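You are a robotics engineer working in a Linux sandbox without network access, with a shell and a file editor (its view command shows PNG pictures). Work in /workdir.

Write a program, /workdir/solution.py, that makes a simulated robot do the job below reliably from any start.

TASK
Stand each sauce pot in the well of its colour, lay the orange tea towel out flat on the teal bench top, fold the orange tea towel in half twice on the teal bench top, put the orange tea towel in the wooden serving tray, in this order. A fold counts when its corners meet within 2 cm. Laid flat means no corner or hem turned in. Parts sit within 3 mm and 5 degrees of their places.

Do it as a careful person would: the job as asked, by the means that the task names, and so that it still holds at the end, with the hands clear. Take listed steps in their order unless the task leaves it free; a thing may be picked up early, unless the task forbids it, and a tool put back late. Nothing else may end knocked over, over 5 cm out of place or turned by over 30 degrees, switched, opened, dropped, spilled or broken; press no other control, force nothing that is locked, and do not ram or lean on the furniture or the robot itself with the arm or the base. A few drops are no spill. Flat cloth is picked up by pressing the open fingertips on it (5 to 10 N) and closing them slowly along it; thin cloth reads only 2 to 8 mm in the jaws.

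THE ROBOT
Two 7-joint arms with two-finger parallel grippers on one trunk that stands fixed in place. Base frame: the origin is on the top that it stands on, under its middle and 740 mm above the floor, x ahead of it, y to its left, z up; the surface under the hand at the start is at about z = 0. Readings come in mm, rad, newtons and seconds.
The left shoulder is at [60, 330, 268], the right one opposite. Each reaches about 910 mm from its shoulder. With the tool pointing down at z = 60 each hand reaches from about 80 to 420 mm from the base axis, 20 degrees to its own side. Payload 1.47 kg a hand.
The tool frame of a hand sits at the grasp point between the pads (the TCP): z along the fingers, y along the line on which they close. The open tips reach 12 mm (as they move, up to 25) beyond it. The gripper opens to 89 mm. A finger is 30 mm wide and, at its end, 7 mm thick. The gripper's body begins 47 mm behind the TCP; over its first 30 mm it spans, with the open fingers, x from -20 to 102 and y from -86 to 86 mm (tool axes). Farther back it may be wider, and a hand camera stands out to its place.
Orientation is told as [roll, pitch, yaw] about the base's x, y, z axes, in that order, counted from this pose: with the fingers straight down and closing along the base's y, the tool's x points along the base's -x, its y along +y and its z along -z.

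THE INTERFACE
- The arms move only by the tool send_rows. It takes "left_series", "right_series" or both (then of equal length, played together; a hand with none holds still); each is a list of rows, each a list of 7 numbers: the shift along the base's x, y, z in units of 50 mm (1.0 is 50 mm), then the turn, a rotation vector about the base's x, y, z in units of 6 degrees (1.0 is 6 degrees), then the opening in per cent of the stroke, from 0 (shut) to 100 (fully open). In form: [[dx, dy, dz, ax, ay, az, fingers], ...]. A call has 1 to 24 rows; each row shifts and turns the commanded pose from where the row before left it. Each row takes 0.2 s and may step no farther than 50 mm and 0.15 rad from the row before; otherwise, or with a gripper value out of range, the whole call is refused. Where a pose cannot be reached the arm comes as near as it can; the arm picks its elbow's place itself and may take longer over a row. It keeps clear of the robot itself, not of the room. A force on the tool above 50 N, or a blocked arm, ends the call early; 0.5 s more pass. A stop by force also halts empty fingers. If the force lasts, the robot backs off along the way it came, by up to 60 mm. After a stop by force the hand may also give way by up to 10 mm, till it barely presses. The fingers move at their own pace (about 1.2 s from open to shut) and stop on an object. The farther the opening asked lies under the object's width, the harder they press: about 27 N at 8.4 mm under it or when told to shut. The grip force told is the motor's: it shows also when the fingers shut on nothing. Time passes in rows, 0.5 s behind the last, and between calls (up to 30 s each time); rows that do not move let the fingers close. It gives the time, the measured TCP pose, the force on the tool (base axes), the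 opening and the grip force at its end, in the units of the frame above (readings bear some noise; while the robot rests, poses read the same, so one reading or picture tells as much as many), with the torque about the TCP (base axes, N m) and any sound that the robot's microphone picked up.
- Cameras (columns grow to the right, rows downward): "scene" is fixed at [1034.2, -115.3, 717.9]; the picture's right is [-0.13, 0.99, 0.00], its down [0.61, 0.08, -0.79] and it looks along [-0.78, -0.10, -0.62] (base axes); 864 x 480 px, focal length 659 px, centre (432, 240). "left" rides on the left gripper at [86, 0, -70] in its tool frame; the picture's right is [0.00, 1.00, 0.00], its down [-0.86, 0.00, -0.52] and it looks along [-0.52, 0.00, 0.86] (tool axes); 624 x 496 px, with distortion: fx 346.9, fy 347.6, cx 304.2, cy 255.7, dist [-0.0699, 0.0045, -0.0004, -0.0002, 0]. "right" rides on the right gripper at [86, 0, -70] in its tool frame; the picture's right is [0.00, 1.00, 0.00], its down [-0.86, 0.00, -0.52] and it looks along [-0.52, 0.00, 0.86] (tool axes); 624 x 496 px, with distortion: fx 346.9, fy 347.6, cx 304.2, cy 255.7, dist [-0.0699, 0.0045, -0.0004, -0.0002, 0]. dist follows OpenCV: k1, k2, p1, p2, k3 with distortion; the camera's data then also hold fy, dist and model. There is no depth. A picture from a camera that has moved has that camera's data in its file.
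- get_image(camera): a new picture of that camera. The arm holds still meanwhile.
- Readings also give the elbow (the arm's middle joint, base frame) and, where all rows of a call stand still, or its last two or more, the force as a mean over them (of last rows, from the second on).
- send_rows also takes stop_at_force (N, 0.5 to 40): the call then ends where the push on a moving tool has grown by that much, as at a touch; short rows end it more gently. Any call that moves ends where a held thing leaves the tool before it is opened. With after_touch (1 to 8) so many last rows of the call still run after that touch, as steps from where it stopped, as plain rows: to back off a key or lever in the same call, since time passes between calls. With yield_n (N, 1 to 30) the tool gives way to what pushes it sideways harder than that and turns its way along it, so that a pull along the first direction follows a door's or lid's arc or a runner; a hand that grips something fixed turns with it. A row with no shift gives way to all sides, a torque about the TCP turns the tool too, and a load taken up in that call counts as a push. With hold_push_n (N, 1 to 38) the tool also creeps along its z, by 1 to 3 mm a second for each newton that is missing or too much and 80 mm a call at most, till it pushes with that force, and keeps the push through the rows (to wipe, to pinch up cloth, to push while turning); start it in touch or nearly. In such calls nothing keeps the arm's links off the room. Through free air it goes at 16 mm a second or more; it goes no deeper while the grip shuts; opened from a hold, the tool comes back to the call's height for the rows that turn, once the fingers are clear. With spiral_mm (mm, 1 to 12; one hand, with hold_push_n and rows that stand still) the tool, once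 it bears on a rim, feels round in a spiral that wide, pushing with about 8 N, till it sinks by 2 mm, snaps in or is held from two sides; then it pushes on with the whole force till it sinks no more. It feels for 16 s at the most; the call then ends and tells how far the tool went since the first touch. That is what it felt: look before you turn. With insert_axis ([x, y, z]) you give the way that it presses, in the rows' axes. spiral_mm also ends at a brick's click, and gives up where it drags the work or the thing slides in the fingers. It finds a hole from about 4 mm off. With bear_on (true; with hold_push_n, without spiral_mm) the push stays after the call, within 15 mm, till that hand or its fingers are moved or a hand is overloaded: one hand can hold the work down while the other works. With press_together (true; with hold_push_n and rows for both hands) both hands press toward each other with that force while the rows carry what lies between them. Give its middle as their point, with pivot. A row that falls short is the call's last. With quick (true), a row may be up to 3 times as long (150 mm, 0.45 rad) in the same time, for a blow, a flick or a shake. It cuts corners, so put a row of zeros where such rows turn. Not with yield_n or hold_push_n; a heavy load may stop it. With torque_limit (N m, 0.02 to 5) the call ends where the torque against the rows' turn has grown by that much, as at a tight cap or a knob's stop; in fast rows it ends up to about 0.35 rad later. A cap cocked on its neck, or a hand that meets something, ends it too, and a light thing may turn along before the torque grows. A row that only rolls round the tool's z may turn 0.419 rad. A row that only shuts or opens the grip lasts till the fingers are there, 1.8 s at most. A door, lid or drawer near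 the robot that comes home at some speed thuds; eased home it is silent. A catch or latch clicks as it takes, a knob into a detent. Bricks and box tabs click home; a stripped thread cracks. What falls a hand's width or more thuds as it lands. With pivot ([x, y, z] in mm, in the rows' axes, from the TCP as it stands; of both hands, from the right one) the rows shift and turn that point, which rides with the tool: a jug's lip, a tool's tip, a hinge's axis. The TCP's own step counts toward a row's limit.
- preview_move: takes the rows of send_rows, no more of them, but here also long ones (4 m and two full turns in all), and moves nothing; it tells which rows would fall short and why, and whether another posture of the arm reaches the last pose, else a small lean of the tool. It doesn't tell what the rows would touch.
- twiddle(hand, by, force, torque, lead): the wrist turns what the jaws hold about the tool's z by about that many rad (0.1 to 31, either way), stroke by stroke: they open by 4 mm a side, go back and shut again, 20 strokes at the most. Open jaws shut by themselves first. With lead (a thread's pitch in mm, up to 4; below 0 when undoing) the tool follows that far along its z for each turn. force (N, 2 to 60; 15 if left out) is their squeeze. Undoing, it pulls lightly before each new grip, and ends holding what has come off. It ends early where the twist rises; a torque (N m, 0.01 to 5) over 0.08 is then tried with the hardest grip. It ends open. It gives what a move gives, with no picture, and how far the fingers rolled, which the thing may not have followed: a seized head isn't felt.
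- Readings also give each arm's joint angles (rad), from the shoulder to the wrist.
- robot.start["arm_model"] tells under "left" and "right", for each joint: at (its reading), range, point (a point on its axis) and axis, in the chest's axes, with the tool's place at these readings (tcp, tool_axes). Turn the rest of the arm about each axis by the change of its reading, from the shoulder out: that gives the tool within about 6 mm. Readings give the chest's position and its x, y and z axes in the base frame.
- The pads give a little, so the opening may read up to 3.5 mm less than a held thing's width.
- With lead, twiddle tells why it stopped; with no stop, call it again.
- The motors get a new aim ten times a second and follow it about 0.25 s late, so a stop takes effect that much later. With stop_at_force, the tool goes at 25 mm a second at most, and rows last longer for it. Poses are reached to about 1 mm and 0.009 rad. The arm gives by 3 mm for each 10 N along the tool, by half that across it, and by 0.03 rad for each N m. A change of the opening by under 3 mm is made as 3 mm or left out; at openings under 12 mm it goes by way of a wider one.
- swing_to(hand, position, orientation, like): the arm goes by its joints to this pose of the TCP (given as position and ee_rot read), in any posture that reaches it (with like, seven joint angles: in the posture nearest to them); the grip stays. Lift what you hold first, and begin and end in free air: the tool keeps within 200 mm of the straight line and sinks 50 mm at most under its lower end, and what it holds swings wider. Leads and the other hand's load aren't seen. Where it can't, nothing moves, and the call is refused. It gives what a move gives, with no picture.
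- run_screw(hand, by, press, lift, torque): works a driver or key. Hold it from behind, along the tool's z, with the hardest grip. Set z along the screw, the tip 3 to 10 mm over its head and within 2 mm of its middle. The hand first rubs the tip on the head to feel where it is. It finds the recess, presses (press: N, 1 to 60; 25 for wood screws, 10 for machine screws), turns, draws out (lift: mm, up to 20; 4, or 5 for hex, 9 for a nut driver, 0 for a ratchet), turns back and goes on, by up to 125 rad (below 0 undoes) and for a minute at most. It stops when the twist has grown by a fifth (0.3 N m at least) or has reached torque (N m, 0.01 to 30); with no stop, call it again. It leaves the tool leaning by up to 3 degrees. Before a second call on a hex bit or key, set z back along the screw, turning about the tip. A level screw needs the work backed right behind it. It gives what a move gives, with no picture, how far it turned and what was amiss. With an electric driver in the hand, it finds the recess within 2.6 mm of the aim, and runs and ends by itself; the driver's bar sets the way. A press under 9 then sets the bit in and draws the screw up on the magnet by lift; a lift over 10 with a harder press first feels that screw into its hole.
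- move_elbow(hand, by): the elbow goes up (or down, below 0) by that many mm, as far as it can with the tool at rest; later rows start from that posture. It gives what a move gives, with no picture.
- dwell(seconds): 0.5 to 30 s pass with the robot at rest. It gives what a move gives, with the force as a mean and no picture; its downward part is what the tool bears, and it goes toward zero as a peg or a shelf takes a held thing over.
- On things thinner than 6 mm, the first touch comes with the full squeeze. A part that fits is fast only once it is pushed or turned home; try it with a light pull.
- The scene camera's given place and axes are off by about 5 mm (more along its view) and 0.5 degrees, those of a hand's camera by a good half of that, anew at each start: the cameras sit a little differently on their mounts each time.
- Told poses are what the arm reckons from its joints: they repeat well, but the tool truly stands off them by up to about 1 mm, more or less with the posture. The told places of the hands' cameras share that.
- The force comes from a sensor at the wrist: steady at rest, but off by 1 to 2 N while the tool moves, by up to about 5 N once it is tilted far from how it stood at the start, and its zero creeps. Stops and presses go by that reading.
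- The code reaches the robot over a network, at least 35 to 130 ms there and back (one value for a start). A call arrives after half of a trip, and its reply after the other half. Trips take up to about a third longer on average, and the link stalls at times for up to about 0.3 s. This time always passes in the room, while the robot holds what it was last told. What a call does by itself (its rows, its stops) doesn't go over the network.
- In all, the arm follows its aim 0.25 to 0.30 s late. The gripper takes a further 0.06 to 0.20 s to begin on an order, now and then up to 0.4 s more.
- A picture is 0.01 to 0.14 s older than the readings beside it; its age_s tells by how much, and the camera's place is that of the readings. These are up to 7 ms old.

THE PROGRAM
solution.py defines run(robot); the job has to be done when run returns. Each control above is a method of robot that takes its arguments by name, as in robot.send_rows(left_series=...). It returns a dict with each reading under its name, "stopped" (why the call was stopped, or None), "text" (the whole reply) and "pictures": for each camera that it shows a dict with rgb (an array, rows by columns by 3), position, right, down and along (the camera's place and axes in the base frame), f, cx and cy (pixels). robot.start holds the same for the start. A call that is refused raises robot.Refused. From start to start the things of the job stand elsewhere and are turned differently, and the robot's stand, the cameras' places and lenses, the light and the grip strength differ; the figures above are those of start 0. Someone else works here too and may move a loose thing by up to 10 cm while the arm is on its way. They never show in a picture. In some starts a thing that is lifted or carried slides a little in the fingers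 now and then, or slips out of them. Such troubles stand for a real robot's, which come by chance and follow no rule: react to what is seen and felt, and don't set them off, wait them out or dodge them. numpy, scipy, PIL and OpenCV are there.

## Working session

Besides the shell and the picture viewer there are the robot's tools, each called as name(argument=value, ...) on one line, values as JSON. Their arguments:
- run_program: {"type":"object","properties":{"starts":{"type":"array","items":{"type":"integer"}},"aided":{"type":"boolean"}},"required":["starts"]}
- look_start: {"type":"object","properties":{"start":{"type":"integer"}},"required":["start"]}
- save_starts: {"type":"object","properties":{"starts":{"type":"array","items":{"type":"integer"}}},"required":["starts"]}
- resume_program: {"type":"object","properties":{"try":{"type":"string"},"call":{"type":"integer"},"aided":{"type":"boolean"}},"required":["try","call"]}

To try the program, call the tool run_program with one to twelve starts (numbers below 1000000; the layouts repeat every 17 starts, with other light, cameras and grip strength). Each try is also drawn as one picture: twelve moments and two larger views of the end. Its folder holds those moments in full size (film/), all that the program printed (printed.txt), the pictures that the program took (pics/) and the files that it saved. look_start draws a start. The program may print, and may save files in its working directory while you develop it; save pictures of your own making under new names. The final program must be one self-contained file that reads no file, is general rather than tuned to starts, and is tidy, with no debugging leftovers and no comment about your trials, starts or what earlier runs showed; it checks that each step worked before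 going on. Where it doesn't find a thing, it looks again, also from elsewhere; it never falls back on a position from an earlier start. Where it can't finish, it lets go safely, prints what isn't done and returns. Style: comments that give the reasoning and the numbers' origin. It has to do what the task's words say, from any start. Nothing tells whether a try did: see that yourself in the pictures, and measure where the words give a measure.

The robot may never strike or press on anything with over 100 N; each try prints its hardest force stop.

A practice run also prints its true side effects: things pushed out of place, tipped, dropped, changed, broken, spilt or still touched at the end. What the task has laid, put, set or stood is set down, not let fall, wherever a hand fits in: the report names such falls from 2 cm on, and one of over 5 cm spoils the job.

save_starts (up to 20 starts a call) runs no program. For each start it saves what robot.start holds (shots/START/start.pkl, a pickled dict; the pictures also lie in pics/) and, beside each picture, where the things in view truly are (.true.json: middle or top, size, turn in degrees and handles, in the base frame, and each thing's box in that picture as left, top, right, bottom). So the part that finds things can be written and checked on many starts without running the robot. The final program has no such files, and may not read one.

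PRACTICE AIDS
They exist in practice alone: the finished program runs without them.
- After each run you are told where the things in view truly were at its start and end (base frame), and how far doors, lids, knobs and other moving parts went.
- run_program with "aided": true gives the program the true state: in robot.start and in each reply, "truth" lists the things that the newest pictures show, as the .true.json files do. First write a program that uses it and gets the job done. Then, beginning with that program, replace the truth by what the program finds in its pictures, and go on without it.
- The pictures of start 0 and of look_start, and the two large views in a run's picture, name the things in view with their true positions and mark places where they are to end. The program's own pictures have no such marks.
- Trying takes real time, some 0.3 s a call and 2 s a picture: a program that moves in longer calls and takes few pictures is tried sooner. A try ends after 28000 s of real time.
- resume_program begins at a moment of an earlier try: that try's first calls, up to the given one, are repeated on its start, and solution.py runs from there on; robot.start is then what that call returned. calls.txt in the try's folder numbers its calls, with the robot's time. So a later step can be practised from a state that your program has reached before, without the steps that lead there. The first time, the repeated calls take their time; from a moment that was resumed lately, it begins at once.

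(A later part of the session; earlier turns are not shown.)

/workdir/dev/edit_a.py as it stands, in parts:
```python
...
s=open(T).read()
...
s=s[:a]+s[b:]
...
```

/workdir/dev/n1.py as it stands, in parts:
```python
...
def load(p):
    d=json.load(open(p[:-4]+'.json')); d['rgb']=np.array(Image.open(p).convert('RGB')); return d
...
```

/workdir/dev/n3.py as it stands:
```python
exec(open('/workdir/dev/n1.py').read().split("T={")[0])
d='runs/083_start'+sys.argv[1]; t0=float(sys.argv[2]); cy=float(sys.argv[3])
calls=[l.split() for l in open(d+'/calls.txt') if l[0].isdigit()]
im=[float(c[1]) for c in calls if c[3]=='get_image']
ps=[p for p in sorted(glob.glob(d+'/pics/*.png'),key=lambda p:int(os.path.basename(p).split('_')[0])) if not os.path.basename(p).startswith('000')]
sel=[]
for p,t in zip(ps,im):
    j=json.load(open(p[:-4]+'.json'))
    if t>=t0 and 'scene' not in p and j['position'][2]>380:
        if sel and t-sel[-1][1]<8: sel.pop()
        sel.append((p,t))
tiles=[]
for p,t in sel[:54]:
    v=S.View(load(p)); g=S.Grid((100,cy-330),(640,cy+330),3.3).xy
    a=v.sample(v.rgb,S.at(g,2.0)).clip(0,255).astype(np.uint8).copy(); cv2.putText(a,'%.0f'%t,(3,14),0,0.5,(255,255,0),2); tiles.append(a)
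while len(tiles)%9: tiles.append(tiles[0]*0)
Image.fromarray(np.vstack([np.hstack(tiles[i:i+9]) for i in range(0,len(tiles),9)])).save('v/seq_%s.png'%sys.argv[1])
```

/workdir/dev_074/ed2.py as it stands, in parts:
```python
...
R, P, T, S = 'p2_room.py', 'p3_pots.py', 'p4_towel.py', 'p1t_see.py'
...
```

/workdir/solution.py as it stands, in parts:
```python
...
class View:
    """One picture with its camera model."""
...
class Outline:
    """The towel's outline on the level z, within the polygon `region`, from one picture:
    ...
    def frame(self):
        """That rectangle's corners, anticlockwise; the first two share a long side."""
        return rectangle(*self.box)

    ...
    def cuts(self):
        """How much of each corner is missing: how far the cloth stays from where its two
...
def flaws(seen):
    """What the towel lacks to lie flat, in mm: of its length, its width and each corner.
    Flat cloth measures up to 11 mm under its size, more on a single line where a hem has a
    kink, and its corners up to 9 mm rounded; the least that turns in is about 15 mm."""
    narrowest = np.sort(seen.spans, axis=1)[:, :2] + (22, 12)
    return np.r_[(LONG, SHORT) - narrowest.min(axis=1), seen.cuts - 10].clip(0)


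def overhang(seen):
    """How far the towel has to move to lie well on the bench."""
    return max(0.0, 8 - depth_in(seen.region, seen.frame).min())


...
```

View /workdir/v/seq_148.png

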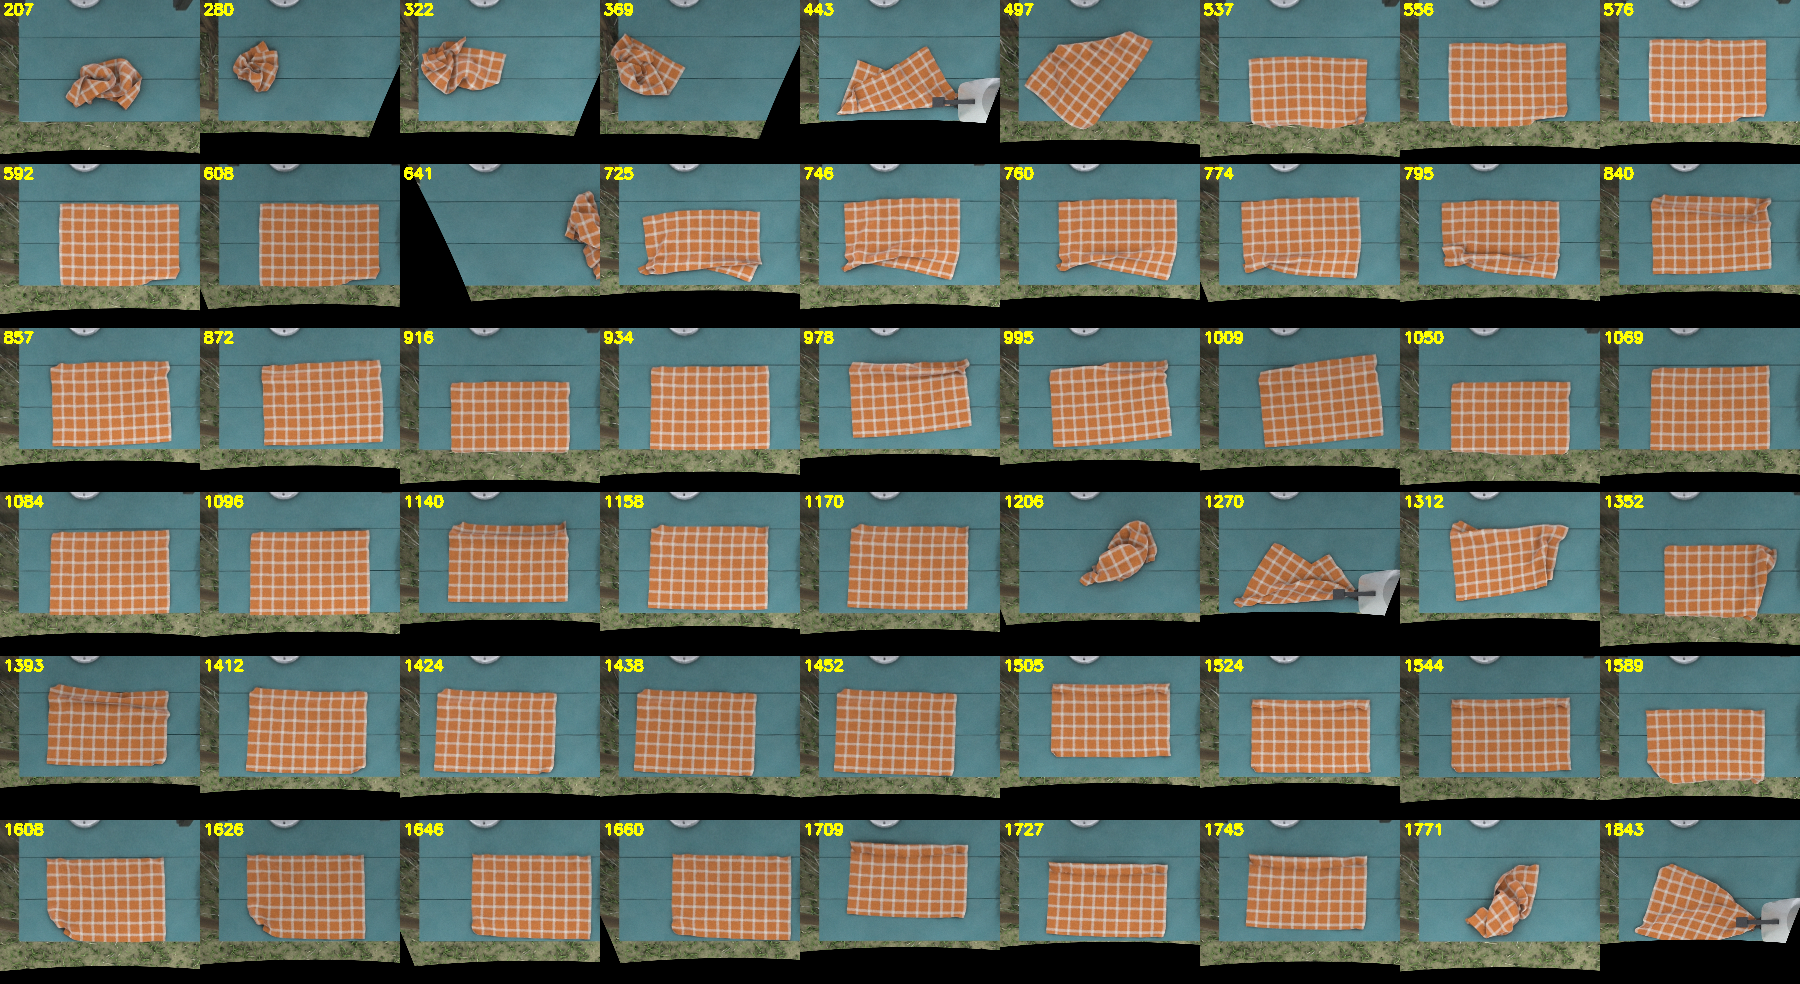

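View /workdir/v/seq_146.png

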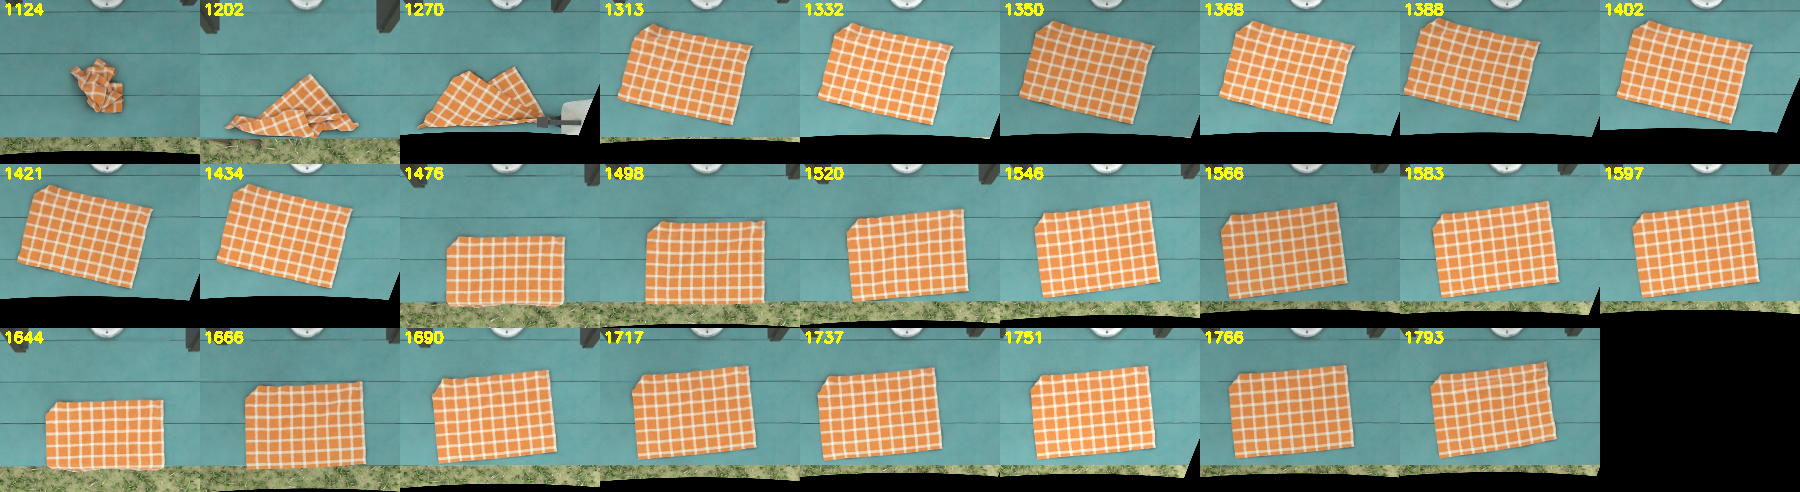

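```bash
cd /workdir; cat > dev/n4.py <<'E'
exec(open('/workdir/dev/n1.py').read().split("T={")[0])
class Tr: footprint=np.array([[0,900],[10,900],[10,910],[0,910.]])
def seq(s,t0,t1,front,back):
    d='runs/083_start%d'%s
    calls=[l.split() for l in open(d+'/calls.txt') if l[0].isdigit()]
    im=[float(c[1]) for c in calls if c[3]=='get_image']
    ps=[p for p in sorted(glob.glob(d+'/pics/*.png'),key=lambda p:int(os.path.basename(p).split('_')[0])) if not os.path.basename(p).startswith('000')]
    for p,t in zip(ps,im):
        j=json.load(open(p[:-4]+'.json'))
        if t0<=t<=t1 and 'scene' not in p:
            if j['position'][2]<380: print('   ',t,os.path.basename(p),'close',np.round(j['position'])); continue
            v=S.View(load(p)); seen=S.Outline(v,np.array([[back,-680],[front,-680],[front,100],[back,100.]]),Tr,2.0)
            print(s,t,os.path.basename(p),'share %.2f'%seen.share,'x',seen.frame[:,0].round(),'spans',np.sort(seen.spans,axis=1)[:,:2].round().tolist(),'cuts',seen.cuts.round(),'flaws',S.flaws(seen).round(),'over %.0f'%S.overhang(seen))
seq(148,910,980,500,-200); seq(148,1045,1175,500,-200); seq(148,530,610,500,-200); seq(148,1405,1455,500,-200); seq(148,1640,1665,500,-200); seq(146,1490,1600,550,-150)
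E
python3 dev/n4.py; awk '$2>=916 && $2<=950' runs/083_start148/calls.txt | awk '{printf "%s %s; ", $2,$4}'; echo; grep -n "def see_towel" -A42 solution.py; grep -n "def come_down" -A32 solution.py; grep -n "def tips_allowed" -A10 solution.py
```

```text
148 914.1 674_right.png share 0.77 x [500. 500. 273. 273.] spans [[391.0, 392.0], [215.0, 217.0]] cuts [4. 7. 1. 7.] flaws [ 0. 51.  0.  0.  0.  0.] over 8
148 915.8 677_right.png share 0.77 x [500. 500. 273. 273.] spans [[391.0, 391.0], [216.0, 216.0]] cuts [4. 8. 3. 7.] flaws [ 0. 52.  0.  0.  0.  0.] over 8
    921.5 682_left.png close [ 347. -173.  168.]
148 933.1 690_right.png share 0.97 x [500. 500. 222. 222.] spans [[389.0, 390.0], [273.0, 274.0]] cuts [ 4. 12.  4.  9.] flaws [0. 0. 0. 2. 0. 0.] over 8
148 934.5 693_right.png share 0.97 x [500. 500. 221. 221.] spans [[389.0, 390.0], [273.0, 273.0]] cuts [ 4. 12.  3.  9.] flaws [0. 0. 0. 2. 0. 0.] over 8
    940.5 698_left.png close [ 271. -187.  167.]
148 978.4 718_right.png share 0.82 x [463. 445. 193. 211.] spans [[385.0, 388.0], [222.0, 224.0]] cuts [2. 6. 6. 5.] flaws [ 0. 44.  0.  0.  0.  0.] over 0
148 1048.2 771_right.png share 0.76 x [500. 500. 273. 273.] spans [[392.0, 392.0], [214.0, 215.0]] cuts [ 3.  4.  1. 10.] flaws [ 0. 53.  0.  0.  0.  0.] over 8
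148 1049.7 774_right.png share 0.77 x [500. 500. 273. 273.] spans [[391.0, 392.0], [216.0, 217.0]] cuts [ 5.  1.  1. 11.] flaws [ 0. 51.  0.  0.  0.  1.] over 8
    1055.4 780_left.png close [ 347. -171.  169.]
148 1067.3 788_right.png share 0.95 x [500. 500. 222. 222.] spans [[390.0, 391.0], [268.0, 270.0]] cuts [ 6. 12.  2. 11.] flaws [0. 0. 0. 2. 0. 1.] over 8
148 1068.7 791_right.png share 0.96 x [500. 500. 221. 221.] spans [[390.0, 391.0], [270.0, 272.0]] cuts [ 5. 11.  2. 11.] flaws [0. 0. 0. 1. 0. 1.] over 8
    1073.6 794_right.png close [ 412. -478.  170.]
148 1084.3 801_right.png share 0.96 x [500. 500. 222. 222.] spans [[390.0, 392.0], [268.0, 270.0]] cuts [ 4. 10.  0. 11.] flaws [0. 0. 0. 0. 0. 1.] over 8
    1086.8 804_left.png close [ 530. -148.  168.]
148 1096.1 813_right.png share 0.95 x [500. 500. 222. 222.] spans [[392.0, 393.0], [270.0, 270.0]] cuts [ 5.  3.  1. 11.] flaws [0. 0. 0. 0. 0. 1.] over 8
    1102.2 818_left.png close [ 274. -184.  167.]
148 1140.4 839_right.png share 0.90 x [464. 464. 196. 195.] spans [[382.0, 394.0], [254.0, 255.0]] cuts [ 3.  6.  4. 24.] flaws [ 0. 13.  0.  0.  0. 14.] over 0
    1146.4 844_left.png close [ 442. -218.  169.]
148 1157.6 852_right.png share 0.96 x [486. 492. 211. 205.] spans [[388.0, 389.0], [270.0, 273.0]] cuts [ 3.  5.  1. 17.] flaws [0. 0. 0. 0. 0. 7.] over 0
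    1160.8 855_right.png close [ 320. -492.  146.]
148 1169.7 862_right.png share 0.97 x [483. 494. 212. 201.] spans [[389.0, 391.0], [272.0, 274.0]] cuts [ 4.  5.  0. 17.] flaws [0. 0. 0. 0. 0. 7.] over 2
    1172.8 866_right.png close [ 496. -483.  234.]
148 535.7 404_right.png share 0.73 x [500. 500. 282. 282.] spans [[383.0, 384.0], [208.0, 210.0]] cuts [12. 13.  6.  4.] flaws [ 4. 58.  2.  3.  0.  0.] over 8
148 537.2 407_right.png share 0.72 x [500. 500. 282. 282.] spans [[382.0, 384.0], [208.0, 210.0]] cuts [12. 12.  4.  3.] flaws [ 4. 58.  2.  2.  0.  0.] over 8
    543.3 412_left.png close [ 361. -183.  169.]
148 554.9 420_right.png share 0.87 x [500. 500. 237. 237.] spans [[387.0, 388.0], [245.0, 246.0]] cuts [ 7. 11.  9.  4.] flaws [ 0. 22.  0.  1.  0.  0.] over 8
148 556.4 423_right.png share 0.88 x [500. 500. 237. 237.] spans [[388.0, 388.0], [246.0, 247.0]] cuts [21. 12.  7.  4.] flaws [ 0. 21. 11.  2.  0.  0.] over 8
    563.1 429_left.png close [ 265. -218.  170.]
148 575.7 437_right.png share 0.92 x [500. 500. 225. 225.] spans [[382.0, 386.0], [255.0, 256.0]] cuts [12.  5.  6.  4.] flaws [ 2. 12.  2.  0.  0.  0.] over 8
    579.5 440_left.png close [447. -84. 168.]
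148 589.8 449_right.png share 0.93 x [500. 500. 226. 226.] spans [[383.0, 395.0], [249.0, 251.0]] cuts [12.  9.  6.  5.] flaws [ 0. 17.  2.  0.  0.  0.] over 8
148 592.1 454_right.png share 0.93 x [500. 500. 225. 225.] spans [[384.0, 394.0], [250.0, 250.0]] cuts [12.  8.  8.  5.] flaws [ 0. 18.  2.  0.  0.  0.] over 8
    597.0 457_right.png close [ 401. -449.  168.]
148 607.6 464_right.png share 0.93 x [500. 500. 225. 225.] spans [[387.0, 394.0], [247.0, 249.0]] cuts [12.  9.  5.  5.] flaws [ 0. 19.  2.  0.  0.  0.] over 8
148 1412.1 1024_right.png share 0.95 x [481. 496. 214. 199.] spans [[384.0, 388.0], [265.0, 272.0]] cuts [ 2. 23.  2. 15.] flaws [ 0.  0.  0. 13.  0.  5.] over 4
    1415.6 1027_right.png close [ 432. -432.  170.]
148 1424.2 1033_right.png share 0.95 x [480. 496. 219. 203.] spans [[393.0, 393.0], [266.0, 269.0]] cuts [ 3. 14.  1. 17.] flaws [0. 0. 0. 4. 0. 7.] over 4
    1428.0 1036_left.png close [ 518. -199.  170.]
148 1438.1 1045_right.png share 0.97 x [485. 503. 220. 202.] spans [[393.0, 394.0], [270.0, 273.0]] cuts [ 3.  9.  1. 16.] flaws [0. 0. 0. 0. 0. 6.] over 11
    1442.8 1049_right.png close [ 314. -531.  158.]
148 1452.2 1057_right.png share 0.97 x [485. 503. 220. 203.] spans [[394.0, 395.0], [270.0, 275.0]] cuts [ 2.  9.  1. 17.] flaws [0. 0. 0. 0. 0. 7.] over 11
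148 1642.2 1180_right.png share 0.96 x [487. 493. 214. 208.] spans [[391.0, 392.0], [266.0, 271.0]] cuts [8. 3. 2. 3.] flaws [0. 0. 0. 0. 0. 0.] over 1
148 1645.8 1185_right.png share 0.96 x [492. 498. 214. 209.] spans [[389.0, 392.0], [266.0, 272.0]] cuts [8. 2. 4. 2.] flaws [0. 0. 0. 0. 0. 0.] over 6
    1649.2 1188_left.png close [530. -75. 170.]
148 1659.7 1197_right.png share 0.96 x [492. 502. 217. 207.] spans [[389.0, 392.0], [266.0, 272.0]] cuts [7. 5. 2. 3.] flaws [0. 0. 0. 0. 0. 0.] over 10
146 1496.4 987_right.png share 0.88 x [550. 550. 283. 283.] spans [[368.0, 389.0], [230.0, 248.0]] cuts [ 1.  5.  2. 34.] flaws [10. 28.  0.  0.  0. 24.] over 8
146 1498.0 990_right.png share 0.88 x [550. 550. 282. 282.] spans [[367.0, 389.0], [233.0, 249.0]] cuts [ 1.  1.  2. 35.] flaws [11. 25.  0.  0.  0. 25.] over 8
    1504.4 995_left.png close [ 307. -300.  168.]
146 1519.9 1006_right.png share 0.94 x [560. 520. 241. 281.] spans [[374.0, 386.0], [251.0, 273.0]] cuts [10.  3.  4. 34.] flaws [ 4.  7.  0.  0.  0. 24.] over 18
    1530.2 1015_left.png close [ 276. -306.  168.]
146 1545.5 1026_right.png share 0.96 x [544. 494. 213. 263.] spans [[372.0, 391.0], [260.0, 274.0]] cuts [ 5.  4.  5. 35.] flaws [ 6.  0.  0.  0.  0. 25.] over 2
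    1553.2 1031_right.png close [ 311. -552.  169.]
146 1566.4 1039_right.png share 0.96 x [553. 501. 219. 270.] spans [[373.0, 393.0], [262.0, 272.0]] cuts [ 5.  3.  4. 37.] flaws [ 5.  0.  0.  0.  0. 27.] over 11
    1571.4 1043_left.png close [ 444. -222.  169.]
146 1582.9 1051_right.png share 0.96 x [543. 491. 214. 265.] spans [[376.0, 393.0], [258.0, 272.0]] cuts [ 5.  2.  4. 35.] flaws [ 2.  0.  0.  0.  0. 25.] over 1
    1585.8 1054_right.png close [ 383. -568.  170.]
146 1596.9 1063_right.png share 0.96 x [543. 490. 212. 265.] spans [[380.0, 393.0], [259.0, 274.0]] cuts [ 5.  3.  5. 32.] flaws [ 0.  0.  0.  0.  0. 22.] over 1
916.5 preview_move; 919.6 send_rows; 919.7 preview_move; 921.5 send_rows; 921.5 get_image; 923.0 send_rows; 926.4 send_rows; 927.9 send_rows; 928.0 preview_move; 930.0 send_rows; 930.1 preview_move; 933.1 send_rows; 933.1 get_image; 933.6 preview_move; 934.4 send_rows; 934.5 get_image; 935.1 preview_move; 938.1 send_rows; 938.2 preview_move; 940.4 send_rows; 940.5 get_image; 941.9 send_rows; 949.9 send_rows; 
1871:    def see_towel(self, distance=480.0, z=2.0):
1872-        """The whole towel; it is looked for again if it is not, or only partly, in view."""
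1873-        seen = None
1874-        for attempt in range(3):
1875-            self.stand_off(self.aid)
1876-            seen = self.see_from(self.lead, self.last_seen, distance + 30 * attempt, z=z)
1877-            if seen is not None:
1878-                moved, self.last_seen = dist(seen.middle, self.last_seen), seen.middle
1879-                if seen.free.mean() > 0.8 and moved < 70 or moved < 25:
1880-                    return seen
1881-            elif attempt < 2:
1882-                self.survey()
1883-                self.choose_sides()
1884-        if seen is None:
1885-            raise GiveUp("the towel was not found")
1886-        return seen
1887-
1888-    def come_down(self, poses, gap, seen=None):
1889-        """Takes the hands to these poses from above. Just before, a look tells whether
1890-        the towel still lies as it was `seen`, since someone may have moved it."""
1891-        self.gap.update(dict.fromkeys(poses, gap))
1892-        if not all(pose and self.travel(h, pose.moved(65 * UP)) for h, pose in poses.items()):
1893-            return False
1894-        if seen is not None and not seen.still_fits(self.look(list(poses)[-1])):
1895-            return False
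1896-        return not self.move(poses, 20.0)
1897-
1898-    def rub(self, hands, push, way, *steps):
1899-        """Presses the tips down with that force, which takes a second, and keeps it through
1900-        the steps. Each is (run along `way`, gap, dip, count of rows)."""
1901-        series = {}
1902-        for hand in hands:
1903-            here = self.pose(hand)
1904-            states = [np.array([0.0, self.gap[hand], dip_of(here, way)])] * 6
1905-            for run, gap, dip, count in steps:
1906-                count = max(count, int(abs(dip - states[-1][2]) / 7) + 1)   # a row may turn by 8.6 degrees
1907-                states += list(np.linspace(states[-1], (states[-1][0] + run, gap, dip), count + 1)[1:])
1908-            poses = [dipped(here, at(run * way, 0), gap, way, dip) for run, gap, dip in states]
1909-            series[hand] = [row(a, b, state[1]) for a, b, state in zip(poses, poses[1:], states[1:])]
1910-            self.gap[hand] = states[-1][1]
1911-        return not self.send(series, hold_push_n=push)
1912-
1913-    def close_on(self, hands, way=AHEAD, steps=((0.0, 0.0, 0.0, 4),), push=7.0):
1888:    def come_down(self, poses, gap, seen=None):
1889-        """Takes the hands to these poses from above. Just before, a look tells whether
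1890-        the towel still lies as it was `seen`, since someone may have moved it."""
1891-        self.gap.update(dict.fromkeys(poses, gap))
1892-        if not all(pose and self.travel(h, pose.moved(65 * UP)) for h, pose in poses.items()):
1893-            return False
1894-        if seen is not None and not seen.still_fits(self.look(list(poses)[-1])):
1895-            return False
1896-        return not self.move(poses, 20.0)
1897-
1898-    def rub(self, hands, push, way, *steps):
1899-        """Presses the tips down with that force, which takes a second, and keeps it through
1900-        the steps. Each is (run along `way`, gap, dip, count of rows)."""
1901-        series = {}
1902-        for hand in hands:
1903-            here = self.pose(hand)
1904-            states = [np.array([0.0, self.gap[hand], dip_of(here, way)])] * 6
1905-            for run, gap, dip, count in steps:
1906-                count = max(count, int(abs(dip - states[-1][2]) / 7) + 1)   # a row may turn by 8.6 degrees
1907-                states += list(np.linspace(states[-1], (states[-1][0] + run, gap, dip), count + 1)[1:])
1908-            poses = [dipped(here, at(run * way, 0), gap, way, dip) for run, gap, dip in states]
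1909-            series[hand] = [row(a, b, state[1]) for a, b, state in zip(poses, poses[1:], states[1:])]
1910-            self.gap[hand] = states[-1][1]
1911-        return not self.send(series, hold_push_n=push)
1912-
1913-    def close_on(self, hands, way=AHEAD, steps=((0.0, 0.0, 0.0, 4),), push=7.0):
1914-        """Presses the open tips on the cloth and closes them slowly along it. Tells whether
1915-        each hand then has cloth; if not, all let go."""
1916-        self.rub(hands, push, way, *steps)
1917-        # Rows count from the arm's aim, which under a push lies up to 0.7 mm a newton too deep.
1918-        self.move({h: self.pose(h).moved(0.8 * push * UP) for h in hands})
1919-        caught = all(map(self.has_cloth, hands))
1920-        if not caught:
1730:    def tips_allowed(self, hand, place):
1731-        """The robot keeps a hand 190 mm from the other arm's shoulder, and off its own foot."""
1732-        return (dist(place[:2], self.shoulder[other(hand)][:2]) > (200 if place[2] > 130 else 188)
1733-                and dist(place[:2], self.shoulder[hand][:2]) > 135)
1734-
1735-    def tips_at(self, hand, place, yaw, gap=0.0, drift=70.0):
1736-        """The pose with the fingertips there that leans least, from or toward the shoulder.
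1737-        Two hands on one cloth cannot stop to swivel, so an elbow needs room to `drift`."""
1738-        if not self.tips_allowed(hand, place):
1739-            return None
1740-        outward = direction(self.bearing(hand, place))
```

```bash
cd /workdir; (python3 dev/n3.py 140 220 -400; python3 dev/n3.py 141 230 -150) & (python3 dev/n3.py 144 260 -400;  python3 dev/n3.py 145 1080 -230; python3 dev/n3.py 147 220 -130); wait; python3 - <<'E'
from PIL import Image
for name,ss in (('A',(140,141)),('B',(144,145,147))):
    ims=[Image.open('/workdir/v/seq_%d.png'%s) for s in ss]
    W=Image.new('RGB',(ims[0].width,sum(i.height+8 for i in ims)),(255,255,255)); y=0
    for i in ims: W.paste(i,(0,y)); y+=i.height+8
    W.save('/workdir/v/seq_%s.png'%name)
E
```

```text
(no output)
```

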